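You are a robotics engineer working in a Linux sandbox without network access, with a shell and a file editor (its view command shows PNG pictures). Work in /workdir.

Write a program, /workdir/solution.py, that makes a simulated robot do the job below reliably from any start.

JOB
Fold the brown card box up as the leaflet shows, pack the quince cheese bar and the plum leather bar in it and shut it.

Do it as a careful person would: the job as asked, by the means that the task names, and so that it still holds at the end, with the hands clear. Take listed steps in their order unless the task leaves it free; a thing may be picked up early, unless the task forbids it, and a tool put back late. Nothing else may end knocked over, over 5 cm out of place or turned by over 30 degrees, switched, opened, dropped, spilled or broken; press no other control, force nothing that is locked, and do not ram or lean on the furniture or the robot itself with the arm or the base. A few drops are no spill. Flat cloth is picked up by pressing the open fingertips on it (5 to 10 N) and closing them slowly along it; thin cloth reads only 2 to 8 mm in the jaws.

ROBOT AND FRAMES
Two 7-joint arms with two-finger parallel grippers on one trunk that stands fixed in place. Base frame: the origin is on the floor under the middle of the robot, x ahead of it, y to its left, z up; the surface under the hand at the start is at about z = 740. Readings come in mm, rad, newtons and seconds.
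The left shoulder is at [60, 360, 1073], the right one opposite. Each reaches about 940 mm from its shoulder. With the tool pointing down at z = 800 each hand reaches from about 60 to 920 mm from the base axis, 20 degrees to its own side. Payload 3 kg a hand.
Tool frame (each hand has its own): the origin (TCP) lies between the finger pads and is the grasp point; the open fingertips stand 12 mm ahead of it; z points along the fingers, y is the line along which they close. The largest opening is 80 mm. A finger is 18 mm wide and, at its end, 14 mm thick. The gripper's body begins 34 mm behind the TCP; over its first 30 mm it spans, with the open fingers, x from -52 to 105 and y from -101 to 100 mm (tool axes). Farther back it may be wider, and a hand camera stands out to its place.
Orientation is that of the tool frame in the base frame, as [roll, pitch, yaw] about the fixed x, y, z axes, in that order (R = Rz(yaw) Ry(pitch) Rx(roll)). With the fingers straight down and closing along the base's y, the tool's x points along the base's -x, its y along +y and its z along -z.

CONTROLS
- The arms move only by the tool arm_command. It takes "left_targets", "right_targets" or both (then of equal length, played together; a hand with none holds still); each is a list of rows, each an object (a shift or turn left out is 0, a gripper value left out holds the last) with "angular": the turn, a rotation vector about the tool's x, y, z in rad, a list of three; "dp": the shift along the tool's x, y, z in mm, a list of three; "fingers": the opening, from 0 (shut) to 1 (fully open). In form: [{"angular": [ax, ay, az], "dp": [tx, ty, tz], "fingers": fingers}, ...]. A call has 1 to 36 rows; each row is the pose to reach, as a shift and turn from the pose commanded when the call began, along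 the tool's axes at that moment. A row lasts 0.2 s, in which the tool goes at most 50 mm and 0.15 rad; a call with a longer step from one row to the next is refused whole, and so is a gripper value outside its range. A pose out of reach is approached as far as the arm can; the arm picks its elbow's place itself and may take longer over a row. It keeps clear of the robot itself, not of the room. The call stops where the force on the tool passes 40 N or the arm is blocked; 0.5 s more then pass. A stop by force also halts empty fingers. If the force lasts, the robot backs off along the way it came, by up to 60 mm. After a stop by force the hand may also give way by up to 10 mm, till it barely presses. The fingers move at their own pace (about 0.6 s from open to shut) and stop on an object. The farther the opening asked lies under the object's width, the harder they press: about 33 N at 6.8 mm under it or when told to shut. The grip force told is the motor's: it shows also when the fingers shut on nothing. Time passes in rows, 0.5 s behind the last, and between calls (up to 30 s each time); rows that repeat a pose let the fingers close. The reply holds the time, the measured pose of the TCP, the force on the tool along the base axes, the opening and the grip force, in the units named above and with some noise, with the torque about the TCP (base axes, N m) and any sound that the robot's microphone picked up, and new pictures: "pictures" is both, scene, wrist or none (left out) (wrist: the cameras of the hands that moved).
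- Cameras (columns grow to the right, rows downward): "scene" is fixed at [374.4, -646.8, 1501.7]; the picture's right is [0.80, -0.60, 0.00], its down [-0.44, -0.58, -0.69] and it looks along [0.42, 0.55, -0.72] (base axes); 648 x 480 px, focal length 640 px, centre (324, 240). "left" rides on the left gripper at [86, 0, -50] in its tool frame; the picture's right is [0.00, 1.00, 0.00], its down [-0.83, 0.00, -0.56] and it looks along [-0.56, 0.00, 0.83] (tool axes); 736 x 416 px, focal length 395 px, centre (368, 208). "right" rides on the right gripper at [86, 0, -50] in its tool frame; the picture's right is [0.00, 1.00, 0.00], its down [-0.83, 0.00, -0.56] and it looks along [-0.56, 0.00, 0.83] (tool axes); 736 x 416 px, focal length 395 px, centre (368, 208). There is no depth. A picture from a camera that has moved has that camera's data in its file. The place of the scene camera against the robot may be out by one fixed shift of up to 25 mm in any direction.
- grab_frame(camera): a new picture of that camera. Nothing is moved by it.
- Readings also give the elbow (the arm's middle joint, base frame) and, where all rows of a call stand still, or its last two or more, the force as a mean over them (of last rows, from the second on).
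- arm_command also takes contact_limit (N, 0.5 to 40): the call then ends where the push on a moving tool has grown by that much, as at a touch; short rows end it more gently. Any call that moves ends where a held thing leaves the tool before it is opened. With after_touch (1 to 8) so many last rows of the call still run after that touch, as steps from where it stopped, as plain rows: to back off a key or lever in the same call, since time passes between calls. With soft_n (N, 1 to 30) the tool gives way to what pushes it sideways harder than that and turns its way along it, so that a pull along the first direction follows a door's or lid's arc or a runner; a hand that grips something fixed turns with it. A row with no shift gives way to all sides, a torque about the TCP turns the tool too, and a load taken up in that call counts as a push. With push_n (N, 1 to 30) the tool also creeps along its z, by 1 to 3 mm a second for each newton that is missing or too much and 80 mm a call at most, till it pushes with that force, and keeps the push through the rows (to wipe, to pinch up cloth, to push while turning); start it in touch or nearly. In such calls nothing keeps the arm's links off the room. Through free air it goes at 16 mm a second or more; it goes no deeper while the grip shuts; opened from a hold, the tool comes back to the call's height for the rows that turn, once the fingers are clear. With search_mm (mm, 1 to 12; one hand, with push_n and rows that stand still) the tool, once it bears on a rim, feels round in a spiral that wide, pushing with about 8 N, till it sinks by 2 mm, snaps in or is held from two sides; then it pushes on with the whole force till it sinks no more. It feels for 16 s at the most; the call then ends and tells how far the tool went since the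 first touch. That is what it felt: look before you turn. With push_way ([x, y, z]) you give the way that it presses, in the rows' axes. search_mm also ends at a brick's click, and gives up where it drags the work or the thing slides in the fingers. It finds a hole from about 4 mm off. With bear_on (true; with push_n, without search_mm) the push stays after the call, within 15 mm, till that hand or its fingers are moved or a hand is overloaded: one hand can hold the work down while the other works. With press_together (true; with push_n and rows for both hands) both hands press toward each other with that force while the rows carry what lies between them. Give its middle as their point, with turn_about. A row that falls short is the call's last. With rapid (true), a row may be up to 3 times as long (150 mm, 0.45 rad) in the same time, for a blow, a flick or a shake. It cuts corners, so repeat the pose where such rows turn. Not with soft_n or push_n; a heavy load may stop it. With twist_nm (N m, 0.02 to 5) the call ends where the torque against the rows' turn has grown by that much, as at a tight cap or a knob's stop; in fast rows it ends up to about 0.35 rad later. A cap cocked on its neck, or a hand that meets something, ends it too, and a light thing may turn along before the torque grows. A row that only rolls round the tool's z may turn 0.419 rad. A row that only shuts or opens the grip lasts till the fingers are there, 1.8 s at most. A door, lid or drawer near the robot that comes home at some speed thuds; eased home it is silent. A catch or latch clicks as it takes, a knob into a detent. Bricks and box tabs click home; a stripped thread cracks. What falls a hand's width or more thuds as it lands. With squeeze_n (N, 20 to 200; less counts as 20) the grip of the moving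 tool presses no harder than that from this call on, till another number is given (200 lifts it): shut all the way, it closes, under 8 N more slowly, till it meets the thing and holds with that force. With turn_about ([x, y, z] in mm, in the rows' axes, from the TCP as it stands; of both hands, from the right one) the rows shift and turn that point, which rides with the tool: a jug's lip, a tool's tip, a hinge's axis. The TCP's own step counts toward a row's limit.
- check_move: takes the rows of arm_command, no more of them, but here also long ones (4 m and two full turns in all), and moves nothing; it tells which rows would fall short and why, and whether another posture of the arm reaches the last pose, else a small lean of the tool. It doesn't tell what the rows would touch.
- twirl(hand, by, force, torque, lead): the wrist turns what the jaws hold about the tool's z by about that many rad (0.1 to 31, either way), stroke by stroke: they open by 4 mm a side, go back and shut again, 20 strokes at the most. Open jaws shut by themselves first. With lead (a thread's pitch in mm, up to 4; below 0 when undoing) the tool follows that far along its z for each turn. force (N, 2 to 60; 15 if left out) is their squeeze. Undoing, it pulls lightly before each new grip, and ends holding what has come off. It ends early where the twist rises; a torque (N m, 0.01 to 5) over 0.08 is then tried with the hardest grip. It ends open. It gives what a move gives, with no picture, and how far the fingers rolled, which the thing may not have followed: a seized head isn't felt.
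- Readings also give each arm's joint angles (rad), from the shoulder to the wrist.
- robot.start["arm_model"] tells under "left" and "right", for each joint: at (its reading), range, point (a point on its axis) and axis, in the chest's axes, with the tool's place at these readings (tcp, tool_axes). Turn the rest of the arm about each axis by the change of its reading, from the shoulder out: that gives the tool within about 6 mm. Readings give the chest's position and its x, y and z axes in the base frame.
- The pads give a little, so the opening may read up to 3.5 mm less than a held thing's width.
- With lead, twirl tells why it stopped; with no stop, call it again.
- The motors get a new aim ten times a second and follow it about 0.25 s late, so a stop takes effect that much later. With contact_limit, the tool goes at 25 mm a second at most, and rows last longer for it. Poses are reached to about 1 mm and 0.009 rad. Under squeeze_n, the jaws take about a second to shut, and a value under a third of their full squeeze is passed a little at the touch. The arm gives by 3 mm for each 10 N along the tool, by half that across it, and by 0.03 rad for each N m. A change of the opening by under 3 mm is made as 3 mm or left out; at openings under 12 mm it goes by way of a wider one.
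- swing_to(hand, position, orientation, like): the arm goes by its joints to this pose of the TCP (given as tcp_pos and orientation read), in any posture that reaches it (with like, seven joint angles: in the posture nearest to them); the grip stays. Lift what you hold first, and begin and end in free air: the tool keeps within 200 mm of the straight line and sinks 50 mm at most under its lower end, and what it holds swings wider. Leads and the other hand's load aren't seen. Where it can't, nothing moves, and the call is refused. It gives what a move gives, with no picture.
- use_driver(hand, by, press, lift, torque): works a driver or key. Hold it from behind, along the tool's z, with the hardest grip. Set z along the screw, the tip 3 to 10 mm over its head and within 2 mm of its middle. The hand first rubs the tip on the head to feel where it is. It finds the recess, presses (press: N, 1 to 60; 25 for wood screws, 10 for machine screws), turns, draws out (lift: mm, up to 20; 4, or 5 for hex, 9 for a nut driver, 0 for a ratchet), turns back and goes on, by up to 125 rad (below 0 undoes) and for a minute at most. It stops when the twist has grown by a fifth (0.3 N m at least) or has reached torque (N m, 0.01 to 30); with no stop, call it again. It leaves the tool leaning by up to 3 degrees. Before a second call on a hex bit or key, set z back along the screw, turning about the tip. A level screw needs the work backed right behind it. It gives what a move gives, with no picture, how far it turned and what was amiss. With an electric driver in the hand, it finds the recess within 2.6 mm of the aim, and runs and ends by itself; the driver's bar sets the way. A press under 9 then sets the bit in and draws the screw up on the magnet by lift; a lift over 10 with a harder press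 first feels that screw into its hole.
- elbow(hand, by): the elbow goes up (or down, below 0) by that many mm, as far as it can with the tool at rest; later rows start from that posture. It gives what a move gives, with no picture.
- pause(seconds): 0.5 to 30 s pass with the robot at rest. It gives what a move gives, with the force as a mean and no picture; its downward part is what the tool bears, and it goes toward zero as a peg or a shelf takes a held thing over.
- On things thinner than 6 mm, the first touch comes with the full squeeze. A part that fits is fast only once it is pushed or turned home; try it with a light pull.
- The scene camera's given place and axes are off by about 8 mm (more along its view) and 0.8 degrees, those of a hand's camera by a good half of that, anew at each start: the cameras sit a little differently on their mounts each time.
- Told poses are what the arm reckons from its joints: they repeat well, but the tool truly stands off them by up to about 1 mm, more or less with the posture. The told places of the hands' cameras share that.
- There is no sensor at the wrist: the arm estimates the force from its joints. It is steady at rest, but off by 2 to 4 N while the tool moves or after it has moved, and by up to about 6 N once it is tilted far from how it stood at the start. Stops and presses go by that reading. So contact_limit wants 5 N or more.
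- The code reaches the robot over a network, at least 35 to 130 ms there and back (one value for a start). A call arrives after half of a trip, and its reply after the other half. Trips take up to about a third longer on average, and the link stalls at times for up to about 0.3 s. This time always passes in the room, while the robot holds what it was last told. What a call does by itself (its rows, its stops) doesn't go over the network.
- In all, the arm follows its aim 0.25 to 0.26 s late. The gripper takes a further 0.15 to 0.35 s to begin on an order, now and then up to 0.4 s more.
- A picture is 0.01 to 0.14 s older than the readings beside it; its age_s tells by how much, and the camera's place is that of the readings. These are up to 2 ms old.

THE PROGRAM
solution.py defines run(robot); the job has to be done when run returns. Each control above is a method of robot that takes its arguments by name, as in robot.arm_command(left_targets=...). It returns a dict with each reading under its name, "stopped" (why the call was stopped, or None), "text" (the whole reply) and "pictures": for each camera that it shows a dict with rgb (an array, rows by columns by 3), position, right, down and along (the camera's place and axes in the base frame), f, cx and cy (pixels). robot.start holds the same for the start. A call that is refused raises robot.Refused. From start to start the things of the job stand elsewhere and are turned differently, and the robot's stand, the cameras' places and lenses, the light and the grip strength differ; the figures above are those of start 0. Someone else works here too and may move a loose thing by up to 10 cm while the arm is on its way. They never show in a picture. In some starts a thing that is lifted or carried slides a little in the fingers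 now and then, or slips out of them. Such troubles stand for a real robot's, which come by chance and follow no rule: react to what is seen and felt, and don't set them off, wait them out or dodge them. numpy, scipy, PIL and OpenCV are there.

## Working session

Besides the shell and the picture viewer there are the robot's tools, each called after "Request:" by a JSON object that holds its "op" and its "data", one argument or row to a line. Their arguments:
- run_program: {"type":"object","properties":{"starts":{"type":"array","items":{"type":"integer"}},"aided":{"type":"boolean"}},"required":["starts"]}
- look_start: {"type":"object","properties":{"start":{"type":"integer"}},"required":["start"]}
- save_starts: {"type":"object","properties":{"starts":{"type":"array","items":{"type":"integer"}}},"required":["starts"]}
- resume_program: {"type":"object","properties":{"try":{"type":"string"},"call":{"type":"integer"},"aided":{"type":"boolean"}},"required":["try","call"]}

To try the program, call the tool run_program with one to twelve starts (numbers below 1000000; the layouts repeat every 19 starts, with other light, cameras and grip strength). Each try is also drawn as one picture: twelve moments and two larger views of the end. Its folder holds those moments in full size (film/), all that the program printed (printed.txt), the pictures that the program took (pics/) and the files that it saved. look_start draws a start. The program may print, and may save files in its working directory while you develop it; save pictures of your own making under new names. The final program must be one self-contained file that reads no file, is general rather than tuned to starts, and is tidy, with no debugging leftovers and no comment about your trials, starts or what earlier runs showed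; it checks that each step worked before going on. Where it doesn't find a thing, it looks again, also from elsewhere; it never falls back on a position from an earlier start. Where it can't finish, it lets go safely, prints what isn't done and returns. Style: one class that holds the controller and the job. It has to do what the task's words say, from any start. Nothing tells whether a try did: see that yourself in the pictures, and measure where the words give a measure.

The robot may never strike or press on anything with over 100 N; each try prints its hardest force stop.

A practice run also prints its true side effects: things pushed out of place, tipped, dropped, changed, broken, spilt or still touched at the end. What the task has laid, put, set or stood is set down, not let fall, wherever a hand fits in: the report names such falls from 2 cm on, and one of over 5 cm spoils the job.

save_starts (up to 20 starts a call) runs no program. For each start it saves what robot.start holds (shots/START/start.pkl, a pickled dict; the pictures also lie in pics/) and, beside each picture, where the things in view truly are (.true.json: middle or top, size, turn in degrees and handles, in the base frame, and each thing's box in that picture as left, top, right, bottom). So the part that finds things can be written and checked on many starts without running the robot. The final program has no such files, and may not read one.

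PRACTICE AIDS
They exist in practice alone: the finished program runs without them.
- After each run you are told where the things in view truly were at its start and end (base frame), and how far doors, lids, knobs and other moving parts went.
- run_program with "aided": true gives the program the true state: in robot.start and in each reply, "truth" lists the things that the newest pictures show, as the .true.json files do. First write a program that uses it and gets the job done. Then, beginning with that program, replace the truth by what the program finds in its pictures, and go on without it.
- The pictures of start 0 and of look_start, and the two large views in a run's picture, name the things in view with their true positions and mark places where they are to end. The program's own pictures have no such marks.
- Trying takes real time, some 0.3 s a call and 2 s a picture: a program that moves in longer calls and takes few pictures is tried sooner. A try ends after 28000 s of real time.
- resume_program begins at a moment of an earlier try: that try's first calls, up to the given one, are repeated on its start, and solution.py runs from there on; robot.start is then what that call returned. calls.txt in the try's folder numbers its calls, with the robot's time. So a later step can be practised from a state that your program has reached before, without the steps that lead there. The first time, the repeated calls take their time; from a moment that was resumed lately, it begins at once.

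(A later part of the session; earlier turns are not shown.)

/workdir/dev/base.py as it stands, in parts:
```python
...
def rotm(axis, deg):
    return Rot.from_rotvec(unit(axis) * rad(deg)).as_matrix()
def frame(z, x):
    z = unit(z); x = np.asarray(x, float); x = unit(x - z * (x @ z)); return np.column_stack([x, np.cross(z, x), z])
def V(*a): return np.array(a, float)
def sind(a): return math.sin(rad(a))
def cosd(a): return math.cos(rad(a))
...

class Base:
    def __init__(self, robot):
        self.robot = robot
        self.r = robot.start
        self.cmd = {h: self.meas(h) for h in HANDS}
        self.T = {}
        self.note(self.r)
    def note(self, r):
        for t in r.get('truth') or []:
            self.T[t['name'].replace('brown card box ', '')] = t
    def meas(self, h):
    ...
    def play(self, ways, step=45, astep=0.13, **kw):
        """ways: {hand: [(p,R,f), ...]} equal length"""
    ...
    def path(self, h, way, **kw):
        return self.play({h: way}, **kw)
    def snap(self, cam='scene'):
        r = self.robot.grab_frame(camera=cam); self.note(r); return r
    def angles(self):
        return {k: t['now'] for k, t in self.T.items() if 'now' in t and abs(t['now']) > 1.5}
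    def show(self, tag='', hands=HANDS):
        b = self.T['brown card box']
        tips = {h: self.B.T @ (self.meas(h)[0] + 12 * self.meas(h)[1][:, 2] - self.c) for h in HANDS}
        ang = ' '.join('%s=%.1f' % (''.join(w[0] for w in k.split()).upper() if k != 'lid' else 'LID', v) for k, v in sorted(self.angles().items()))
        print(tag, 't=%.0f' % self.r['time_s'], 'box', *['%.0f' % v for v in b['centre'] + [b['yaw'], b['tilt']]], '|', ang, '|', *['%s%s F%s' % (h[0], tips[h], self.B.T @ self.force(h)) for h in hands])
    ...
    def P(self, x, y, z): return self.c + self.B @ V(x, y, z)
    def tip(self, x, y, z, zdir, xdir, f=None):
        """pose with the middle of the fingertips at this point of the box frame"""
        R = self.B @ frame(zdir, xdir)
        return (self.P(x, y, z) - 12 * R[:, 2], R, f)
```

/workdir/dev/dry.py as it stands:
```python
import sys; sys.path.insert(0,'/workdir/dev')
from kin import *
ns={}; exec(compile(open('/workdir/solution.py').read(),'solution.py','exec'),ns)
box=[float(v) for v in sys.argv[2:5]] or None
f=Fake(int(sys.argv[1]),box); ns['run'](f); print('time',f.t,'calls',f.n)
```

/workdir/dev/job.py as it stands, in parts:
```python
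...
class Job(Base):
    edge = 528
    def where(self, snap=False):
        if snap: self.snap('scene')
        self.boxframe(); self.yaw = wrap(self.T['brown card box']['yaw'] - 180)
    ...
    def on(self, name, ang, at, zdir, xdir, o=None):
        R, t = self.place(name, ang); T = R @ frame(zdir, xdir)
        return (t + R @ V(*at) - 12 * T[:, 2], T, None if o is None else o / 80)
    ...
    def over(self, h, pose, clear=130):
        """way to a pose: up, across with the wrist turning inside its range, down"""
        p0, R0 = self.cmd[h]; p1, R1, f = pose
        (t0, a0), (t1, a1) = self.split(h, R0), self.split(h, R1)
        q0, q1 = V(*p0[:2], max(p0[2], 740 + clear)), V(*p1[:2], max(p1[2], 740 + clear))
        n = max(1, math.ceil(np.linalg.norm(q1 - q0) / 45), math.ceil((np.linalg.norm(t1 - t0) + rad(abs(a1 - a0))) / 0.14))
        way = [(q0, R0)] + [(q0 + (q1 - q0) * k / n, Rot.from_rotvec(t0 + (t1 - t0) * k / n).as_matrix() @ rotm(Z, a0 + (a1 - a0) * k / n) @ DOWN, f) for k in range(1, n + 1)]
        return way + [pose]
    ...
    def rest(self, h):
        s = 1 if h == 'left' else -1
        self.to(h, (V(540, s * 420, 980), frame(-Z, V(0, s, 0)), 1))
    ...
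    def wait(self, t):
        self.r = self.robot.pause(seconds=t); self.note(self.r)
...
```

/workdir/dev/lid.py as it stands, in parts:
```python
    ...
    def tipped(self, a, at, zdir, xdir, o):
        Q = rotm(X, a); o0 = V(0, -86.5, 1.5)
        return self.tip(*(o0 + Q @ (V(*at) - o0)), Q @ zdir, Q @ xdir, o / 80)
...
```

```bash
cd /workdir; cat > dev/close.py <<'EOF'
    # ---- bars and closing
    def shift(self, h, cx, cy):
        self.where(); xd = self.B.T @ -X
        pose = lambda o, up=0: self.tipped(0, (0, 83.2, 24 + up), -Z, xd, o)
        self.path(h, self.over(h, pose(40, 50), 150) + [pose(40)], astep=0.145)
        self.path(h, [pose(0)])
        self.c = V(cx, cy, 740); self.B = rotm(Z, round(self.yaw / 180) * 180)
        self.path(h, [pose(0)])
        self.path(h, [pose(40), pose(40), pose(40), pose(40, 100)]); self.snap(h); self.where(); self.show('shifted', [h])
    def bar_pose(self, x, y, yaw, z, tilt, o):
        a = rotm(Z, yaw) @ X; R = frame(-Z * cosd(tilt) + a * sind(tilt), -a)
        return V(x, y, 740 + z + 9 * sind(tilt)) - 12 * R[:, 2], R, o / 80
    def bar(self, h, name, tilt, x, y, yaw, z):
        t = self.T[name]; a = (t['yaw'] + 90) % 180 - 90
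        at = lambda z, o: self.bar_pose(*t['centre'][:2], a, z, tilt, o)
        self.path(h, self.over(h, at(50, 75), 150) + [at(8, 75)], astep=0.145)
        self.path(h, [at(8, 0)], squeeze_n=20); print('bar grip', self.r[h + '_opening'], self.r[h + '_finger_force'])
        to = lambda dz, o: self.bar_pose(x, y, yaw, 8 + z + dz, tilt, o)
        self.path(h, self.over(h, to(70, 0), 100) + [to(10, 0), to(0, 0)], astep=0.145); self.show('bar set o %.1f' % self.r[h + '_opening'], [h])
        self.path(h, [to(0, 54)] * 3 + [to(80, 54)], squeeze_n=200); self.snap(h); print(self.T[name])
    def linkage(self, b, l, f): return {'back': b, 'lid': l, 'flap': f}
    def raise_lid(self, h, b0, f0):
        self.where()
        def pose(b, l, f, o, out=0): return self.on('flap', self.linkage(b, l, f), (-30, -297.6 - 16 - out, 1.5), Y, -X, o)
        self.path(h, self.over(h, pose(b0, 0, f0, 60, 60), 200) + [pose(b0, 0, f0, 60)], astep=0.145)
        self.path(h, [pose(b0, 0, f0, 0)]); self.show('flap o %.1f' % self.r[h + '_opening'], [h])
        self.path(h, [pose(b0 + (90 - b0) * t, 20 * t * t, f0, 0) for t in np.linspace(0, 1, 11)[1:]], astep=0.145); self.snap('scene'); self.show('up', [h])
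        self.path(h, [pose(90, l, f0, 0) for l in (25, 30, 35)]); self.snap('scene'); self.show('55', [h])
        self.let_flap = [pose(90, 35, f0, 40)] * 3 + [pose(90, 35, f0, 40, 60)]
    def rear(self, e, lam=25, o=60, x=30):
        d = o * cosd(lam) / cosd(17)
        A = V(-86.5, 49.7) + d * V(cosd(e), sind(e)) + 1.5 * V(-sind(e), cosd(e))
        u = V(cosd(lam), sind(lam)); n = V(-sind(e), cosd(e))
        M = A - u * o / 2 + n * max(0, 14 * sind(e - lam))
        return self.tip(x, M[0], M[1], V(0, sind(lam), -cosd(lam)), -X, o / 80)
EOF
cat > dev/e3.py <<'EOF'

def run(robot):
    j = Job(robot)
    j.edge = 523.5
    j.wait(1); j.snap('left'); j.snap('right'); j.where(True)
    j.rest('right'); j.snap('scene'); j.show('start')
    j.shift('left', j.edge + 105, 170)
    j.snap('scene')
    p = j.P(-33, -5, 0); j.bar('left', 'quince cheese bar', 0, p[0], p[1], j.yaw - 90, 3)
    j.bar('left', 'plum leather bar', 25, 810, 200, -15, 0)
    j.where(); p = j.P(35, -5, 0); j.bar('left', 'plum leather bar', 0, p[0], p[1], j.yaw - 90, 3)
    j.snap('scene'); j.show('packed')
    j.raise_lid('left', j.T['back wall']['now'], 51)
    j.where()
    p, R, f = j.rear(55)
    j.to('right', (p + Z * 10 - Y * 60, R, f), 140); j.snap('right')
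    j.path('right', [j.rear(55)]); j.snap('right'); j.show('rear')
    j.path('left', j.let_flap); j.snap('left'); j.show('let go')
    for es in ((50, 45, 40), (35, 30), (25, 21, 17)):
        j.path('right', [j.rear(e) for e in es], step=4); j.snap('left'); j.snap('right'); j.show('e %d' % es[-1])
EOF
cat dev/base.py dev/job.py dev/lid.py dev/close.py dev/e3.py > solution.py
sed -i "s/^    def where(self, snap=False):/    def where(self, snap=False):\n        if 'Fake' in str(self.robot) and hasattr(self, 'c'): self.T['back wall']['now'] = 30; return/" dev/job.py
cat dev/base.py dev/job.py dev/lid.py dev/close.py dev/e3.py > solution.py; python3 dev/dry.py 14 618 73 0 | grep -E "fake|Error|line" | cut -c1-170
```

```text
   [fake call 10]  left LIMIT j4 [0.28, 1.48, 0.1, 0.58, -0.11, 0.65, 0.01]
   [fake call 11]  left LIMIT j4 [0.28, 1.48, 0.1, 0.58, -0.11, 0.65, 0.01]
   [fake call 14]  left SHORT 137 0.03
   [fake call 15]  left SHORT 137 0.03
   [fake call 16]  left SHORT 110 0.27
```

```bash
cd /workdir; sed -i "s/'plum leather bar', 25, 810, 200, -15, 0/'plum leather bar', 30, 790, 230, -10, 0/" dev/e3.py; cat dev/base.py dev/job.py dev/lid.py dev/close.py dev/e3.py > solution.py
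```

```text
(no output)
```

Request:
{"op": "resume_program", "data": {
  "try": "032_start14",
  "call": 179,
  "aided": true
}}

```text
start 14: the program ran to its end; ended at 448 s after 49 calls; force stops 0; side effects: sk box lid is still touched; picture: runs/033_start14/film.png
truly, at the start (base frame, mm): brown card box middle [729.0, -227.0, 741.0], turned -179.0 degrees; quince cheese bar middle [818.0, 205.0, 750.0], turned -9.0 degrees; brown card box inside top [729.0, -229.0, 743.0], turned -179.0 degrees; plum leather bar middle [890.0, 91.0, 750.0], turned -19.0 degrees; brown card box right side middle [613.0, -229.0, 741.0], turned to 0.0 degrees (shut 90.0, open 0.0); brown card box right back ear middle [615.0, -339.0, 741.0], turned to 0.0 degrees (shut 90.0, open 0.0); brown card box right front ear middle [612.0, -116.0, 741.0], turned to -0.0 degrees (shut 90.0, open 0.0); brown card box back wall middle [730.0, -338.0, 741.0], turned to -0.0 degrees (shut 90.0, open 0.0); brown card box right lid wing middle [626.0, -448.0, 741.0], turned to 0.0 degrees (shut 90.0, open 0.0); brown card box front wall middle [727.0, -116.0, 741.0], turned to -0.0 degrees (shut 90.0, open 0.0); brown card box wall top middle [727.0, -89.0, 741.0], turned to -0.0 degrees (shut 90.0, open 0.0); brown card box inner wall middle [726.0, -62.0, 741.0], turned to 0.0 degrees (shut 90.0, open 0.0); brown card box lid middle [732.0, -443.0, 741.0], turned to 0.0 degrees (shut 90.0, open 0.0); brown card box left side middle [844.0, -225.0, 741.0], turned to 0.0 degrees (shut 90.0, open 0.0); brown card box left back ear middle [846.0, -336.0, 741.0], turned to 0.0 degrees (shut 90.0, open 0.0); brown card box left front ear middle [843.0, -113.0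, 741.0], turned to -0.0 degrees (shut 90.0, open 0.0)
truly, at the end (base frame, mm): brown card box middle [623.0, 177.0, 741.0], turned -180.0 degrees; quince cheese bar middle [591.0, 170.0, 753.0], turned -90.0 degrees; plum leather bar middle [966.0, 106.0, 750.0], turned 18.0 degrees; brown card box back wall middle [623.0, 90.0, 766.0], turned to 90.5 degrees (shut 90.0, open 0.0); brown card box lid middle [623.0, 167.0, 817.0], turned to 70.1 degrees (shut 90.0, open 0.0); brown card box lid flap middle [623.0, 261.0, 833.0], turned to 51.5 degrees (shut 90.0, open 0.0); brown card box right back ear middle [559.0, 93.0, 766.0], turned to 90.0 degrees (shut 90.0, open 0.0); brown card box right lid wing middle [537.0, 176.0, 800.0], turned to 94.1 degrees (shut 90.0, open 0.0); brown card box right side middle [531.0, 176.0, 766.0], turned to 89.2 degrees (shut 90.0, open 0.0); brown card box inner wall middle [623.0, 256.0, 766.0], turned to 89.1 degrees (shut 90.0, open 0.0)
truly, parts that move: brown card box right side turns from 90 (shut) to 0 (open) degrees: 0 at the start, 0 to 91.6 on the way, 89.2 at the end; brown card box right back ear turns from 90 (shut) to 0 (open) degrees: 0 at the start, 0 to 90 on the way, 90 at the end; brown card box right front ear turns from 90 (shut) to 0 (open) degrees: -0 at the start, -0 to 90 on the way, 89.6 at the end; brown card box back wall turns from 90 (shut) to 0 (open) degrees: -0 at the start, -0 to 90.5 on the way, 90.5 at the end; brown card box right lid wing turns from 90 (shut) to 0 (open) degrees: 0 at the start, 0 to 159.5 on the way, 94.1 at the end; brown card box front wall turns from 90 (shut) to 0 (open) degrees: -0 at the start, -0 to 90.5 on the way, 89.5 at the end; brown card box wall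 top turns from 90 (shut) to 0 (open) degrees: -0 at the start, -0 to 90 on the way, 90 at the end; brown card box inner wall turns from 90 (shut) to 0 (open) degrees: 0 at the start, 0 to 100.1 on the way, 89.1 at the end
ached as far as the arm can: row 7 (row 7: the arm is stretched; short by 13.0 mm and 0.035 rad)']
   !! ['left hand out of reach, approached as far as the arm can: row 1 (row 1: the arm is stretched; short by 40.0 mm and 0.07 rad)']
bar grip 50.6 0.0
bar set o 0.0 t=423 box 626 170 741 180 0 | BW=29.4 FW=89.5 IW=98.7 LBE=83.6 LLW=90.2 LS=89.4 LID=-2.1 LF=46.9 RBE=83.4 RFE=89.6 RLW=94.1 RS=89.3 WT=80.3 | l[35.6 -5.3 11.2] F[-1.  -2.  -0.8]
{'name': 'plum leather bar', 'centre': [966.0, 106.0, 750.0], 'size': [110.0, 48.0, 20.0], 'yaw': 18.0, 'tilt': 0, 'foot_top_z': [740.0, 760.0]}
packed t=425 box 626 170 741 180 0 | BW=29.4 FW=89.5 IW=98.7 LBE=83.6 LLW=90.2 LS=89.4 LID=-2.1 LF=46.9 RBE=83.4 RFE=89.6 RLW=94.1 RS=89.3 WT=80.3 | l[36.  -5.9 91.3] F[-0.6 -0.6 -1.6] r[ -86.  -590.4  228. ] F[ 1.3 -3.8 -0.6]
flap o 2.9 t=431 box 625 173 741 180 0 | BW=29.8 FW=89.5 IW=98.7 LBE=83.7 LLW=90.2 LS=89.4 LF=51.9 RBE=83.4 RFE=89.6 RLW=94.1 RS=89.3 WT=80.3 | l[ -29.1 -272.6  121.8] F[-0.5 -4.  -2.1]
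up t=435 box 624 174 741 180 0 | BW=90.2 FW=89.5 IW=98.7 LBE=89.7 LLW=90.2 LS=89.3 LID=17.0 LF=55.0 RBE=89.7 RFE=89.6 RLW=94.1 RS=89.2 WT=80.3 | l[-29.4 -15.6 211.2] F[-1.5 -1.7  1.7]
55 t=436 box 624 173 741 180 0 | BW=84.5 FW=89.5 IW=98.7 LBE=89.2 LLW=90.2 LS=89.3 LID=39.5 LF=52.9 RBE=89.2 RFE=89.6 RLW=94.1 RS=89.2 WT=80.3 | l[-29.7  22.9 185.6] F[-1.7 -2.8 -1.1]
rear t=441 box 624 173 741 180 0 | BW=86.8 FW=89.5 IW=98.7 LBE=89.3 LLW=90.2 LS=89.3 LID=37.6 LF=51.8 RBE=89.3 RFE=89.6 RLW=94.1 RS=89.2 WT=80.3 | l[-27.5  22.4 185.3] F[-5.2  0.2 -1.6] r[ 31.  -90.5  89.7] F[ 1.4 -8.1  2.5]
let go t=443 box 623 174 741 180 0 | BW=90.4 FW=89.5 IW=98.7 LBE=89.9 LLW=90.2 LS=89.3 LID=33.9 LF=51.6 RBE=89.9 RFE=89.6 RLW=94.1 RS=89.2 WT=90.0 | l[-27.7  79.5 188.4] F[-3.2 -4.6 -4.2] r[ 30.8 -88.1  89. ] F[ 3.5 -1.5 -0.8]
e 40 t=445 box 623 177 741 -180 0 | BW=90.5 FW=89.5 IW=98.7 LBE=90.0 LLW=90.2 LS=89.3 LID=46.2 LF=51.6 RBE=90.0 RFE=89.6 RLW=94.1 RS=89.2 WT=90.0 | l[-27.7  80.2 188.2] F[-4.3 -4.2 -4.4] r[ 30.2 -74.   78.7] F[ 1.3 -2.1  2.1]
e 30 t=447 box 623 177 741 -180 0 | BW=90.5 FW=89.5 IW=98.7 LBE=90.0 LLW=90.2 LS=89.3 LID=56.4 LF=51.6 RBE=90.0 RFE=89.6 RLW=94.1 RS=89.2 WT=90.0 | l[-27.7  80.2 188.2] F[-4.2 -4.4 -4.3] r[ 30.2 -66.   69.1] F[ 2.  -1.9  3.8]
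e 17 t=448 box 623 177 741 -180 0 | BW=90.5 FW=89.5 IW=98.7 LBE=90.0 LLW=90.2 LS=89.3 LID=70.1 LF=51.5 RBE=90.0 RFE=89.6 RLW=94.1 RS=89.2 WT=90.0 | l[-27.7  80.2 188.3] F[-4.2 -4.3 -4.4] r[ 30.1 -59.8  55.8] F[ 0.  -0.9  4.2]
```

```bash
cd /workdir; cut -c1-250 runs/033_start14/printed.txt | head -16; ls runs/033_start14/pics | grep png | tr '\n' ' '; tail -3 runs/033_start14/calls.txt
```

```text
start t=381 box 614 58 741 -179 0 | BW=29.3 FW=89.5 IW=98.8 LBE=83.6 LLW=90.2 LS=89.4 LID=-2.2 LF=46.9 RBE=83.3 RFE=89.6 RLW=94.2 RS=89.3 WT=80.2 | l[-76.9 347.9 228. ] F[ 0.2 -1.1 -0.8] r[ -78.4 -491.9  228.2] F[-0.6 -1.4  1. ]
shifted t=390 box 627 170 741 179 0 | BW=29.4 FW=89.5 IW=98.7 LBE=83.6 LLW=90.2 LS=89.4 LID=-2.1 LF=46.9 RBE=83.3 RFE=89.6 RLW=94.1 RS=89.3 WT=80.3 | l[  1.4  83.5 125. ] F[-1.5 -0.8 -1.1]
bar grip 47.8 18.6
bar set o 47.8 t=399 box 627 170 741 179 0 | BW=29.4 FW=89.5 IW=98.7 LBE=83.6 LLW=90.2 LS=89.4 LID=-2.1 LF=46.9 RBE=83.3 RFE=89.6 RLW=94.1 RS=89.3 WT=80.3 | l[-32.1  -5.1  12. ] F[-0.4 -1.7 -1.7]
{'name': 'quince cheese bar', 'centre': [595.0, 166.0, 753.0], 'size': [110.0, 48.0, 20.0], 'yaw': -91.0, 'tilt': 0, 'foot_top_z': [743.0, 763.0]}
bar grip 0.0 24.8
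bar set o 0.0 t=412 box 627 170 741 179 0 | BW=29.4 FW=89.5 IW=98.7 LBE=83.6 LLW=90.2 LS=89.4 LID=-2.1 LF=46.9 RBE=83.4 RFE=89.6 RLW=94.1 RS=89.3 WT=80.3 | l[162.4  61.5  35.3] F[-4.5  3.8 31.1]
{'name': 'plum leather bar', 'centre': [966.0, 106.0, 750.0], 'size': [110.0, 48.0, 20.0], 'yaw': 18.0, 'tilt': 0, 'foot_top_z': [740.0, 760.0]}
   !! ['left hand out of reach, approached as far as the arm can: row 7 (row 7: the arm is stretched; short by 13.0 mm and 0.035 rad)']
   !! ['left hand out of reach, approached as far as the arm can: row 1 (row 1: the arm is stretched; short by 40.0 mm and 0.07 rad)']
bar grip 50.6 0.0
bar set o 0.0 t=423 box 626 170 741 180 0 | BW=29.4 FW=89.5 IW=98.7 LBE=83.6 LLW=90.2 LS=89.4 LID=-2.1 LF=46.9 RBE=83.4 RFE=89.6 RLW=94.1 RS=89.3 WT=80.3 | l[35.6 -5.3 11.2] F[-1.  -2.  -0.8]
{'name': 'plum leather bar', 'centre': [966.0, 106.0, 750.0], 'size': [110.0, 48.0, 20.0], 'yaw': 18.0, 'tilt': 0, 'foot_top_z': [740.0, 760.0]}
packed t=425 box 626 170 741 180 0 | BW=29.4 FW=89.5 IW=98.7 LBE=83.6 LLW=90.2 LS=89.4 LID=-2.1 LF=46.9 RBE=83.4 RFE=89.6 RLW=94.1 RS=89.3 WT=80.3 | l[36.  -5.9 91.3] F[-0.6 -0.6 -1.6] r[ -86.  -590.4  228. ] F[ 1.3 -3.8 -0.6]
flap o 2.9 t=431 box 625 173 741 180 0 | BW=29.8 FW=89.5 IW=98.7 LBE=83.7 LLW=90.2 LS=89.4 LF=51.9 RBE=83.4 RFE=89.6 RLW=94.1 RS=89.3 WT=80.3 | l[ -29.1 -272.6  121.8] F[-0.5 -4.  -2.1]
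up t=435 box 624 174 741 180 0 | BW=90.2 FW=89.5 IW=98.7 LBE=89.7 LLW=90.2 LS=89.3 LID=17.0 LF=55.0 RBE=89.7 RFE=89.6 RLW=94.1 RS=89.2 WT=80.3 | l[-29.4 -15.6 211.2] F[-1.5 -1.7  1.7]
225_right.png 228_left.png 229_right.png 230_scene.png 232_scene.png 237_left.png 238_scene.png 243_left.png 249_left.png 254_left.png 255_scene.png 259_scene.png 261_scene.png 263_right.png 265_right.png 267_left.png 269_left.png 270_right.png 272_left.png 273_right.png 275_left.png 276_right.png 226 448.3 s arm_command
227 448.4 s grab_frame
228 448.4 s grab_frame
```

View /workdir/runs/033_start14/film.png

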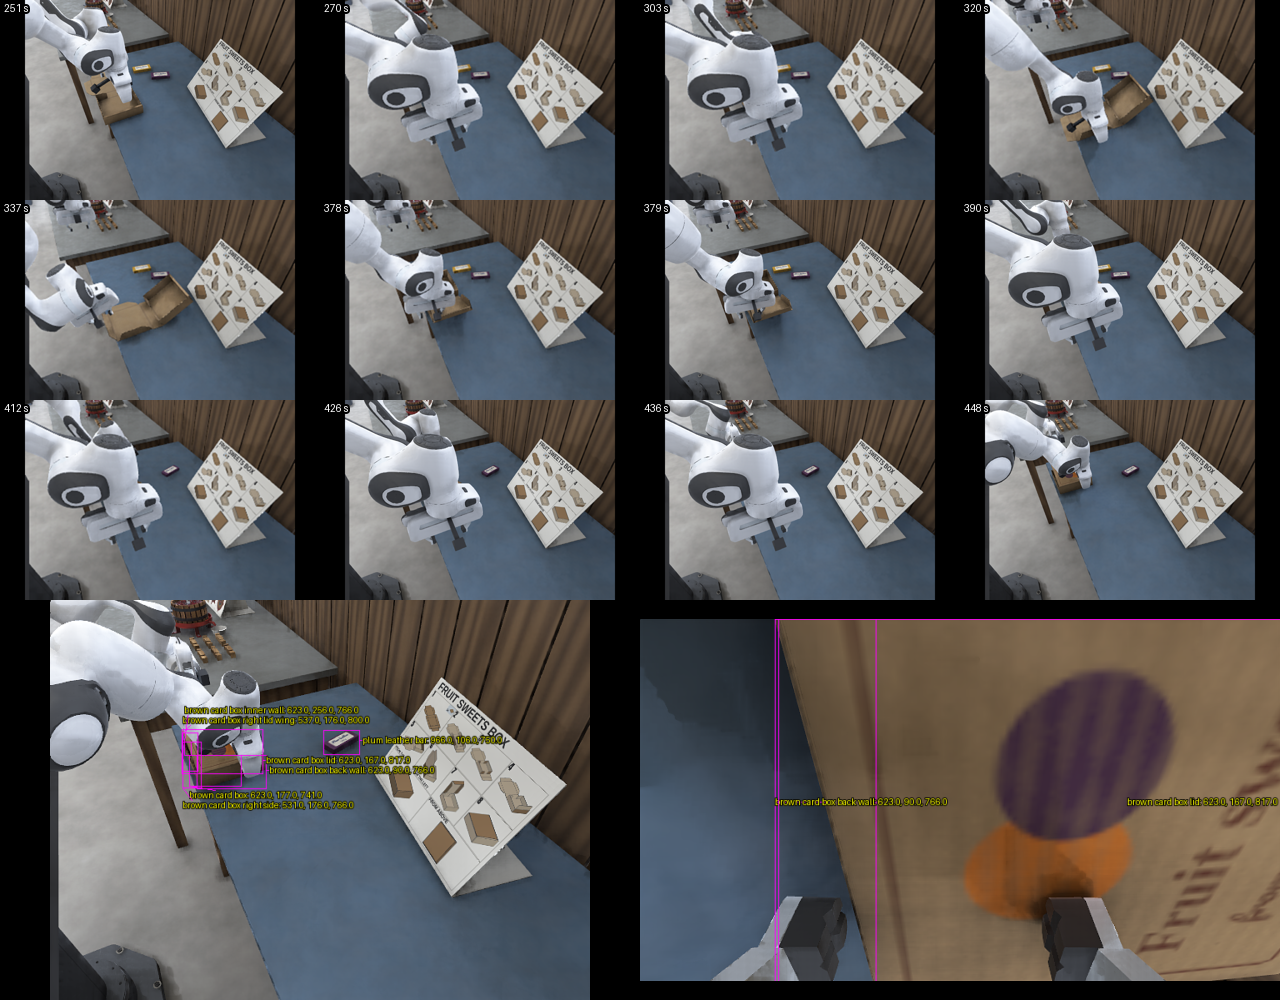

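```bash
cd /workdir; cat >> dev/close.py <<'EOF'
    def horn(self, ky, kz, lam=25):
        return self.tip(0, ky + 9 * cosd(lam), kz - 9 * sind(lam), V(0, -sind(lam), -cosd(lam)), Y, 0)
EOF
cat > dev/e3.py <<'EOF'

def run(robot):
    j = Job(robot)
    j.snap('left'); j.snap('right'); j.where(True)
    j.path('right', [j.rear(17)])
    j.path('left', [(j.cmd['left'][0] + V(0, 70, 0),)])
    j.path('left', [j.horn(150, 150), j.horn(115, 72)], astep=0.145); j.snap('left'); j.show('ready')
    for k in ((95, 70), (84, 64), (74, 58)):
        j.path('left', [j.horn(*k)], step=5); j.snap('left'); j.snap('right'); j.show('horn %d' % k[0])
    for e in (13, 10, 7):
        j.path('right', [j.rear(e)], step=2); j.snap('left'); j.snap('right'); j.show('e %d' % e)
    j.path('left', [j.horn(120, 75)]); j.snap('left'); j.show('away')
    for e in (3, 0, -3, -6):
        j.path('right', [j.rear(e)], step=2); j.snap('left'); j.snap('right'); j.show('e %d' % e)
    j.path('right', [(j.cmd['right'][0] + V(0, -60, 120),)]); j.wait(3); j.snap('left'); j.snap('right'); j.show('free')
    j.path('left', [j.horn(120, 110), j.horn(55, 90), j.horn(55, 62)])
    for z in (56, 52, 48):
        j.path('left', [j.horn(55, z)], step=2); j.snap('left'); j.snap('right'); j.show('press %d' % z)
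    j.path('left', [j.horn(80, 200)]); j.wait(10); j.snap('left'); j.snap('right'); j.snap('scene'); j.show('end')
EOF
cat dev/base.py dev/job.py dev/lid.py dev/close.py dev/e3.py > solution.py
```

```text
(no output)
```

Request:
{"op": "resume_program", "data": {
  "try": "033_start14",
  "call": 226,
  "aided": true
}}

```text
start 14: the program ran to its end; ended at 489 s after 58 calls; force stops 0; side effects: sk box lid is still touched; picture: runs/034_start14/film.png
truly, at the start (base frame, mm): brown card box middle [729.0, -227.0, 741.0], turned -179.0 degrees; quince cheese bar middle [818.0, 205.0, 750.0], turned -9.0 degrees; brown card box inside top [729.0, -229.0, 743.0], turned -179.0 degrees; plum leather bar middle [890.0, 91.0, 750.0], turned -19.0 degrees; brown card box right side middle [613.0, -229.0, 741.0], turned to 0.0 degrees (shut 90.0, open 0.0); brown card box right back ear middle [615.0, -339.0, 741.0], turned to 0.0 degrees (shut 90.0, open 0.0); brown card box right front ear middle [612.0, -116.0, 741.0], turned to -0.0 degrees (shut 90.0, open 0.0); brown card box back wall middle [730.0, -338.0, 741.0], turned to -0.0 degrees (shut 90.0, open 0.0); brown card box right lid wing middle [626.0, -448.0, 741.0], turned to 0.0 degrees (shut 90.0, open 0.0); brown card box front wall middle [727.0, -116.0, 741.0], turned to -0.0 degrees (shut 90.0, open 0.0); brown card box wall top middle [727.0, -89.0, 741.0], turned to -0.0 degrees (shut 90.0, open 0.0); brown card box inner wall middle [726.0, -62.0, 741.0], turned to 0.0 degrees (shut 90.0, open 0.0); brown card box lid middle [732.0, -443.0, 741.0], turned to 0.0 degrees (shut 90.0, open 0.0); brown card box left side middle [844.0, -225.0, 741.0], turned to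 0.0 degrees (shut 90.0, open 0.0); brown card box left back ear middle [846.0, -336.0, 741.0], turned to 0.0 degrees (shut 90.0, open 0.0); brown card box left front ear middle [843.0, -113.0, 741.0], turned to -0.0 degrees (shut 90.0, open 0.0)
truly, at the end (base frame, mm): brown card box middle [622.0, 180.0, 741.0], turned -178.0 degrees; quince cheese bar middle [590.0, 173.0, 753.0], turned -89.0 degrees; brown card box inside top [622.0, 178.0, 743.0], turned -178.0 degrees; plum leather bar middle [966.0, 106.0, 750.0], turned 18.0 degrees; brown card box lid middle [624.0, 87.0, 859.0], turned to 52.2 degrees (shut 90.0, open 0.0); brown card box lid flap middle [623.0, 126.0, 947.0], turned to 41.9 degrees (shut 90.0, open 0.0); brown card box left lid wing middle [711.0, 108.0, 857.0], turned to 90.2 degrees (shut 90.0, open 0.0); brown card box right lid wing middle [538.0, 103.0, 857.0], turned to 94.0 degrees (shut 90.0, open 0.0); brown card box back wall middle [625.0, 79.0, 761.0], turned to 53.6 degrees (shut 90.0, open 0.0); brown card box left back ear middle [689.0, 97.0, 766.0], turned to 86.7 degrees (shut 90.0, open 0.0); brown card box wall top middle [619.0, 263.0, 790.0], turned to 90.0 degrees (shut 90.0, open 0.0); brown card box right back ear middle [559.0, 93.0, 766.0], turned to 86.7 degrees (shut 90.0, open 0.0); brown card box front wall middle [619.0, 267.0, 766.0], turned to 89.4 degrees (shut 90.0, open 0.0); brown card box inner wall middle [619.0, 260.0, 766.0], turned to 89.1 degrees (shut 90.0, open 0.0); brown card box left side middle [713.0, 183.0, 766.0], turned to 89.3 degrees (shut 90.0, open 0.0); brown card box right side middle [530.0, 177.0, 766.0], turned to 89.2 degrees (shut 90.0, open 0.0)
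truly, parts that move: brown card box right side turns from 90 (shut) to 0 (open) degrees: 0 at the start, 0 to 89.2 on the way, 89.2 at the end; brown card box right back ear turns from 90 (shut) to 0 (open) degrees: 0 at the start, 0 to 90.1 on the way, 86.7 at the end; brown card box right front ear turns from 90 (shut) to 0 (open) degrees: -0 at the start, -0 to -0 on the way, -0 at the end; brown card box back wall turns from 90 (shut) to 0 (open) degrees: -0 at the start, -0 to 90.5 on the way, 53.6 at the end; brown card box right lid wing turns from 90 (shut) to 0 (open) degrees: 0 at the start, 0 to 94.2 on the way, 94 at the end; brown card box front wall turns from 90 (shut) to 0 (open) degrees: -0 at the start, -0 to 90.5 on the way, 89.4 at the end; brown card box wall top turns from 90 (shut) to 0 (open) degrees: -0 at the start, -0 to 90 on the way, 90 at the end; brown card box inner wall turns from 90 (shut) to 0 (open) degrees: 0 at the start, 0 to 100.1 on the way, 89.1 at the end
RLW=94.1 RS=89.2 WT=90.0 | l[-0.6 82.3 54.1] F[ 0.9  3.  -2.7] r[ 30.7 -59.8  56.5] F[-4.3 -9.2 14.4]
e 7 t=462 box 623 181 741 -178 0 | BW=90.5 FW=89.4 IW=89.1 LBE=90.1 LLW=90.2 LS=89.3 LID=68.7 LF=97.4 RBE=90.1 RLW=94.1 RS=89.2 WT=90.0 | l[-0.4 83.5 54.1] F[-1.4  2.6 -2.3] r[ 31.8 -58.5  56.1] F[-3.6 -8.4 17.6]
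away t=463 box 623 181 741 -178 0 | BW=90.1 FW=89.4 IW=89.1 LBE=89.7 LLW=90.2 LS=89.3 LID=81.9 LF=41.8 RBE=89.7 RLW=94.1 RS=89.2 WT=90.0 | l[ -0.3 127.9  71. ] F[-1.5 -3.6 -3.8] r[ 30.1 -57.5  45.7] F[ 1.  -1.3  1.1]
e 3 t=464 box 623 181 741 -178 0 | BW=90.2 FW=89.4 IW=89.1 LBE=89.7 LLW=90.2 LS=89.3 LID=85.9 LF=41.5 RBE=89.7 RLW=94.1 RS=89.2 WT=90.0 | l[ -0.3 127.7  70.9] F[-1.5 -3.6 -2.9] r[ 30.2 -57.1  41.7] F[ 2.1 -0.4  2.9]
e 0 t=465 box 623 181 741 -178 0 | BW=90.5 FW=89.4 IW=89.1 LBE=89.7 LLW=90.2 LS=89.3 LID=85.6 LF=41.4 RBE=89.7 RLW=94.1 RS=89.2 WT=90.0 | l[ -0.5 127.7  71. ] F[-1.5 -3.7 -2.9] r[ 30.3 -56.7  41.4] F[ 0.1 -1.2  5.9]
e -3 t=466 box 623 181 741 -178 0 | BW=90.5 FW=89.4 IW=89.1 LBE=89.7 LLW=90.2 LS=89.3 LID=86.3 LF=34.3 RBE=89.7 RLW=94.1 RS=89.2 WT=90.0 | l[ -0.6 127.6  71.1] F[-1.4 -3.6 -3. ] r[ 30.3 -56.4  40.4] F[-2.  -3.1 10.5]
e -6 t=467 box 623 181 741 -178 0 | BW=90.5 FW=89.4 IW=89.1 LBE=89.7 LLW=90.2 LS=89.3 LID=86.6 LF=30.8 RBE=89.7 RLW=94.1 RS=89.2 WT=90.0 | l[ -0.6 127.6  71.1] F[-1.5 -3.8 -3. ] r[ 30.4 -56.5  39.9] F[-2.2 -2.5 13.9]
free t=472 box 622 180 741 -178 0 | BW=53.5 FW=89.4 IW=89.1 LBE=86.8 LLW=90.2 LS=89.3 LID=52.2 LF=41.8 RBE=86.7 RLW=94.0 RS=89.2 WT=90.0 | l[ -0.4 127.9  70.9] F[-1.5 -2.1 -1.9] r[  29.8 -116.9  152.3] F[ 1.1 -0.8  0.6]
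press 56 t=475 box 622 180 741 -178 0 | BW=53.5 FW=89.4 IW=89.1 LBE=86.7 LLW=90.2 LS=89.3 LID=52.3 LF=41.8 RBE=86.7 RLW=94.0 RS=89.2 WT=90.0 | l[ 0.1 62.5 51.7] F[-2.2 -2.6 -2. ] r[  30.1 -116.7  152. ] F[ 0.5 -0.  -0.2]
press 52 t=476 box 622 180 741 -178 0 | BW=53.5 FW=89.4 IW=89.1 LBE=86.7 LLW=90.2 LS=89.3 LID=52.3 LF=41.8 RBE=86.7 RLW=94.0 RS=89.2 WT=90.0 | l[-0.2 63.  48. ] F[-1.6 -2.2 -2.9] r[  30.2 -116.7  152.1] F[ 0.4 -0.1 -0.1]
press 48 t=477 box 622 180 741 -178 0 | BW=53.5 FW=89.4 IW=89.1 LBE=86.7 LLW=90.2 LS=89.3 LID=52.3 LF=41.8 RBE=86.7 RLW=94.0 RS=89.2 WT=90.0 | l[-0.3 62.9 44.4] F[-1.3 -1.  -3.9] r[  30.2 -116.8  152.1] F[ 0.3 -0.  -0.1]
end t=489 box 622 180 741 -178 0 | BW=53.6 FW=89.4 IW=89.1 LBE=86.7 LLW=90.2 LS=89.3 LID=52.2 LF=41.9 RBE=86.7 RLW=94.0 RS=89.2 WT=90.0 | l[ -0.5  87.4 196. ] F[-1.6 -1.5 -1.4] r[  30.  -116.8  152.2] F[ 1.6 -2.5 -0.5]
```

```bash
cd /workdir; cut -c1-250 runs/034_start14/printed.txt | head -8; ls runs/034_start14/pics | grep png | tr '\n' ' '; cat dev/mont.py; head -40 runs/034_start14/calls.txt | tail -3; sed -n 227,250p runs/034_start14/calls.txt
```

```text
ready t=454 box 622 180 741 -179 0 | BW=90.4 FW=89.4 IW=89.1 LBE=89.9 LLW=90.2 LS=89.3 LID=70.7 LF=51.5 RBE=89.9 RLW=94.1 RS=89.2 WT=90.0 | l[ -0.2 122.9  68.2] F[-1.7 -2.8 -1.2] r[ 30.  -60.   55.6] F[ 1.6 -3.4  0.8]
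horn 95 t=456 box 622 180 741 -179 0 | BW=90.1 FW=89.4 IW=89.1 LBE=89.6 LLW=90.2 LS=89.3 LID=69.6 LF=60.5 RBE=89.6 RLW=94.1 RS=89.2 WT=90.0 | l[  0.1 103.1  66.3] F[-0.3  0.9 -2.9] r[ 30.  -60.5  56.4] F[ 0.1 -3.2  2. ]
horn 84 t=457 box 622 180 741 -179 0 | BW=90.3 FW=89.4 IW=89.1 LBE=89.8 LLW=90.2 LS=89.3 LID=68.5 LF=81.4 RBE=89.8 RLW=94.1 RS=89.2 WT=90.0 | l[-0.1 92.  60. ] F[-1.   1.7 -2.9] r[ 30.2 -60.5  57.2] F[-1.  -4.6  3.7]
horn 74 t=458 box 621 180 741 -179 0 | BW=90.3 FW=89.4 IW=89.1 LBE=89.8 LLW=90.2 LS=89.3 LID=68.9 LF=96.7 RBE=89.8 RLW=94.1 RS=89.2 WT=90.0 | l[-0.4 82.4 54.2] F[ 0.   1.7 -2. ] r[ 30.2 -60.4  56.9] F[-0.2 -4.1  3.4]
e 13 t=459 box 622 180 741 -178 0 | BW=90.5 FW=89.4 IW=89.1 LBE=90.1 LLW=90.2 LS=89.3 LID=68.6 LF=97.0 RBE=90.1 RLW=94.1 RS=89.2 WT=90.0 | l[-0.6 82.1 54.1] F[ 0.7  2.3 -2.5] r[ 30.5 -60.   56.8] F[-2.2 -7.9  9.5]
e 10 t=460 box 622 180 741 -178 0 | BW=90.5 FW=89.4 IW=89.1 LBE=90.1 LLW=90.2 LS=89.3 LID=68.6 LF=97.0 RBE=90.1 RLW=94.1 RS=89.2 WT=90.0 | l[-0.6 82.3 54.1] F[ 0.9  3.  -2.7] r[ 30.7 -59.8  56.5] F[-4.3 -9.2 14.4]
e 7 t=462 box 623 181 741 -178 0 | BW=90.5 FW=89.4 IW=89.1 LBE=90.1 LLW=90.2 LS=89.3 LID=68.7 LF=97.4 RBE=90.1 RLW=94.1 RS=89.2 WT=90.0 | l[-0.4 83.5 54.1] F[-1.4  2.6 -2.3] r[ 31.8 -58.5  56.1] F[-3.6 -8.4 17.6]
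away t=463 box 623 181 741 -178 0 | BW=90.1 FW=89.4 IW=89.1 LBE=89.7 LLW=90.2 LS=89.3 LID=81.9 LF=41.8 RBE=89.7 RLW=94.1 RS=89.2 WT=90.0 | l[ -0.3 127.9  71. ] F[-1.5 -3.6 -3.8] r[ 30.1 -57.5  45.7] F[ 1.  -1.3  1.1]
278_left.png 279_right.png 280_scene.png 284_left.png 286_left.png 287_right.png 289_left.png 290_right.png 292_left.png 293_right.png 295_left.png 296_right.png 298_left.png 299_right.png 301_left.png 302_right.png 304_left.png 306_left.png 307_right.png 309_left.png 310_right.png 312_left.png 313_right.png 315_left.png 316_right.png 320_left.png 321_right.png 324_left.png 325_right.png 327_left.png 328_right.png 330_left.png 331_right.png 334_left.png 335_right.png 336_scene.png import sys
from PIL import Image, ImageDraw
# usage: mont.py out cols scale files...
out,cols,sc=sys.argv[1],int(sys.argv[2]),float(sys.argv[3]); fs=sys.argv[4:]
ims=[Image.open(f).convert('RGB') for f in fs]
ims=[i.resize((int(i.width*sc),int(i.height*sc)),Image.LANCZOS) for i in ims]
w=max(i.width for i in ims); h=max(i.height for i in ims)
W=Image.new('RGB',(w*cols,h*((len(ims)+cols-1)//cols)))
for j,(im,f) in enumerate(zip(ims,fs)):
    ImageDraw.Draw(im).text((3,3),f.split('/')[-1],fill=(255,255,0))
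    W.paste(im,((j%cols)*w,(j//cols)*h))
W.save(out)
38 96.7 s arm_command
39 98.5 s arm_command
40 99.5 s arm_command
227 448.4 s grab_frame
228 448.5 s grab_frame
229 448.5 s grab_frame
230 449.3 s arm_command
231 450.3 s arm_command
232 453.8 s arm_command
233 453.9 s grab_frame
234 455.5 s arm_command
235 455.6 s grab_frame
236 455.6 s grab_frame
237 456.8 s arm_command
238 456.9 s grab_frame
239 456.9 s grab_frame
240 458.1 s arm_command
241 458.2 s grab_frame
242 458.3 s grab_frame
243 459.2 s arm_command
244 459.3 s grab_frame
245 459.4 s grab_frame
246 460.4 s arm_command
247 460.4 s grab_frame
248 460.5 s grab_frame
249 461.5 s arm_command
250 461.6 s grab_frame
```

```bash
cd /workdir/runs/034_start14/pics; python3 /workdir/dev/mont.py /workdir/pics/a.png 2 0.8 284_left.png 292_left.png 301_left.png 304_left.png 320_left.png 336_scene.png
```

```text
(no output)
```

View /workdir/pics/a.png

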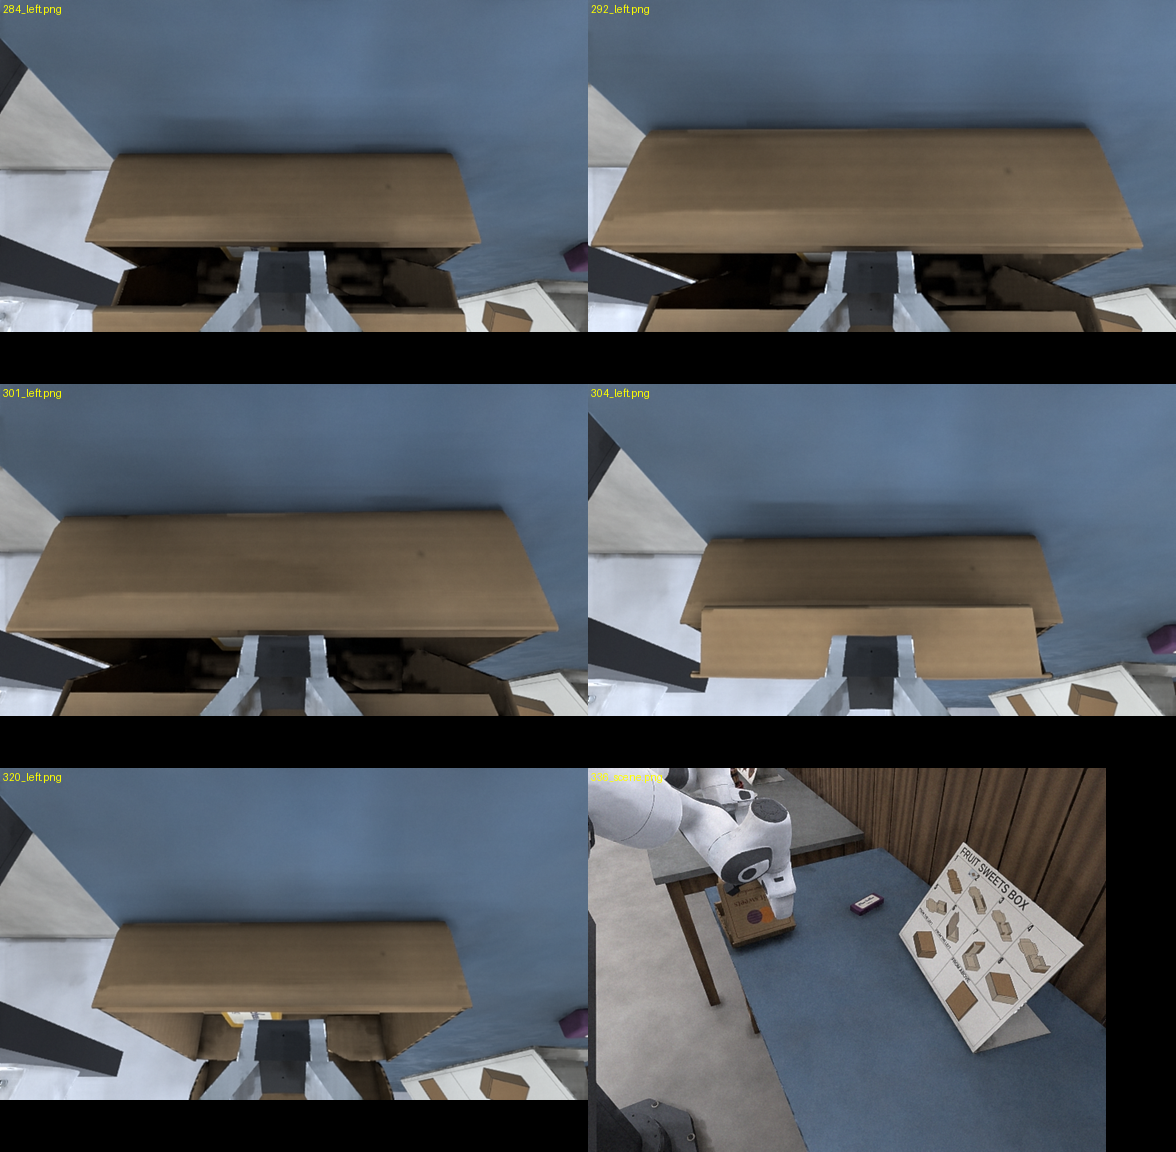

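```bash
cd /workdir; cat >> dev/close.py <<'EOF'
    def tuck(self, e, f, r=18, back=0, lam=40):
        K = V(-86.5, 49.7) + (162.9 + back) * V(cosd(e), sind(e)) + r * V(cosd(e - f), sind(e - f)) + 1.5 * V(-sind(e - f), cosd(e - f))
        return self.horn(*K, lam)
EOF
cat > dev/e3.py <<'EOF'

def run(robot):
    j = Job(robot)
    j.snap('left'); j.snap('right'); j.where(True)
    j.path('left', [j.tuck(20, 51, back=30), j.tuck(20, 51, back=6)], astep=0.145); j.show('ready')
    for fs in ((51, 60, 70), (80, 90, 100)):
        j.path('left', [j.tuck(20, f) for f in fs], step=3); j.snap('left'); j.snap('right'); j.show('f %d' % fs[-1])
    for e in (16, 12, 9):
        j.play({'right': [j.rear(e - 2)], 'left': [j.tuck(e, 100)]}, step=4); j.snap('left'); j.snap('right'); j.show('e %d' % e)
    j.path('left', [j.tuck(14, 100, back=25)]); j.snap('left'); j.snap('right'); j.show('away')
    for e in (3, 0, -3, -6):
        j.path('right', [j.rear(e)], step=2); j.snap('left'); j.snap('right'); j.show('e %d' % e)
    j.path('right', [(j.cmd['right'][0] + V(0, -100, 160),)]); j.wait(3); j.snap('left'); j.snap('right'); j.show('free')
    j.path('left', [j.horn(120, 110), j.horn(55, 90), j.horn(55, 62)])
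    for z in (56, 50):
        j.path('left', [j.horn(55, z)], step=2); j.snap('left'); j.snap('right'); j.show('press %d' % z)
    j.path('left', [j.horn(80, 200)]); j.wait(10); j.snap('left'); j.snap('right'); j.snap('scene'); j.show('end')
EOF
python3 - <<'EOF'
s=open('/workdir/dev/base.py').read()
s=s.replace("if 'now' in t and abs(t['now']) > 1.5}","if 'now' in t and abs(t['now']) > 1.5 and (not self.only or k in self.only)}").replace("class Base:\n","class Base:\n    only = None\n")
open('/workdir/dev/base.py','w').write(s)
EOF
sed -i "s/    j = Job(robot)/    j = Job(robot); j.only = ['lid', 'back wall', 'lid flap']/" dev/e3.py
cat dev/base.py dev/job.py dev/lid.py dev/close.py dev/e3.py > solution.py
```

```text
(no output)
```

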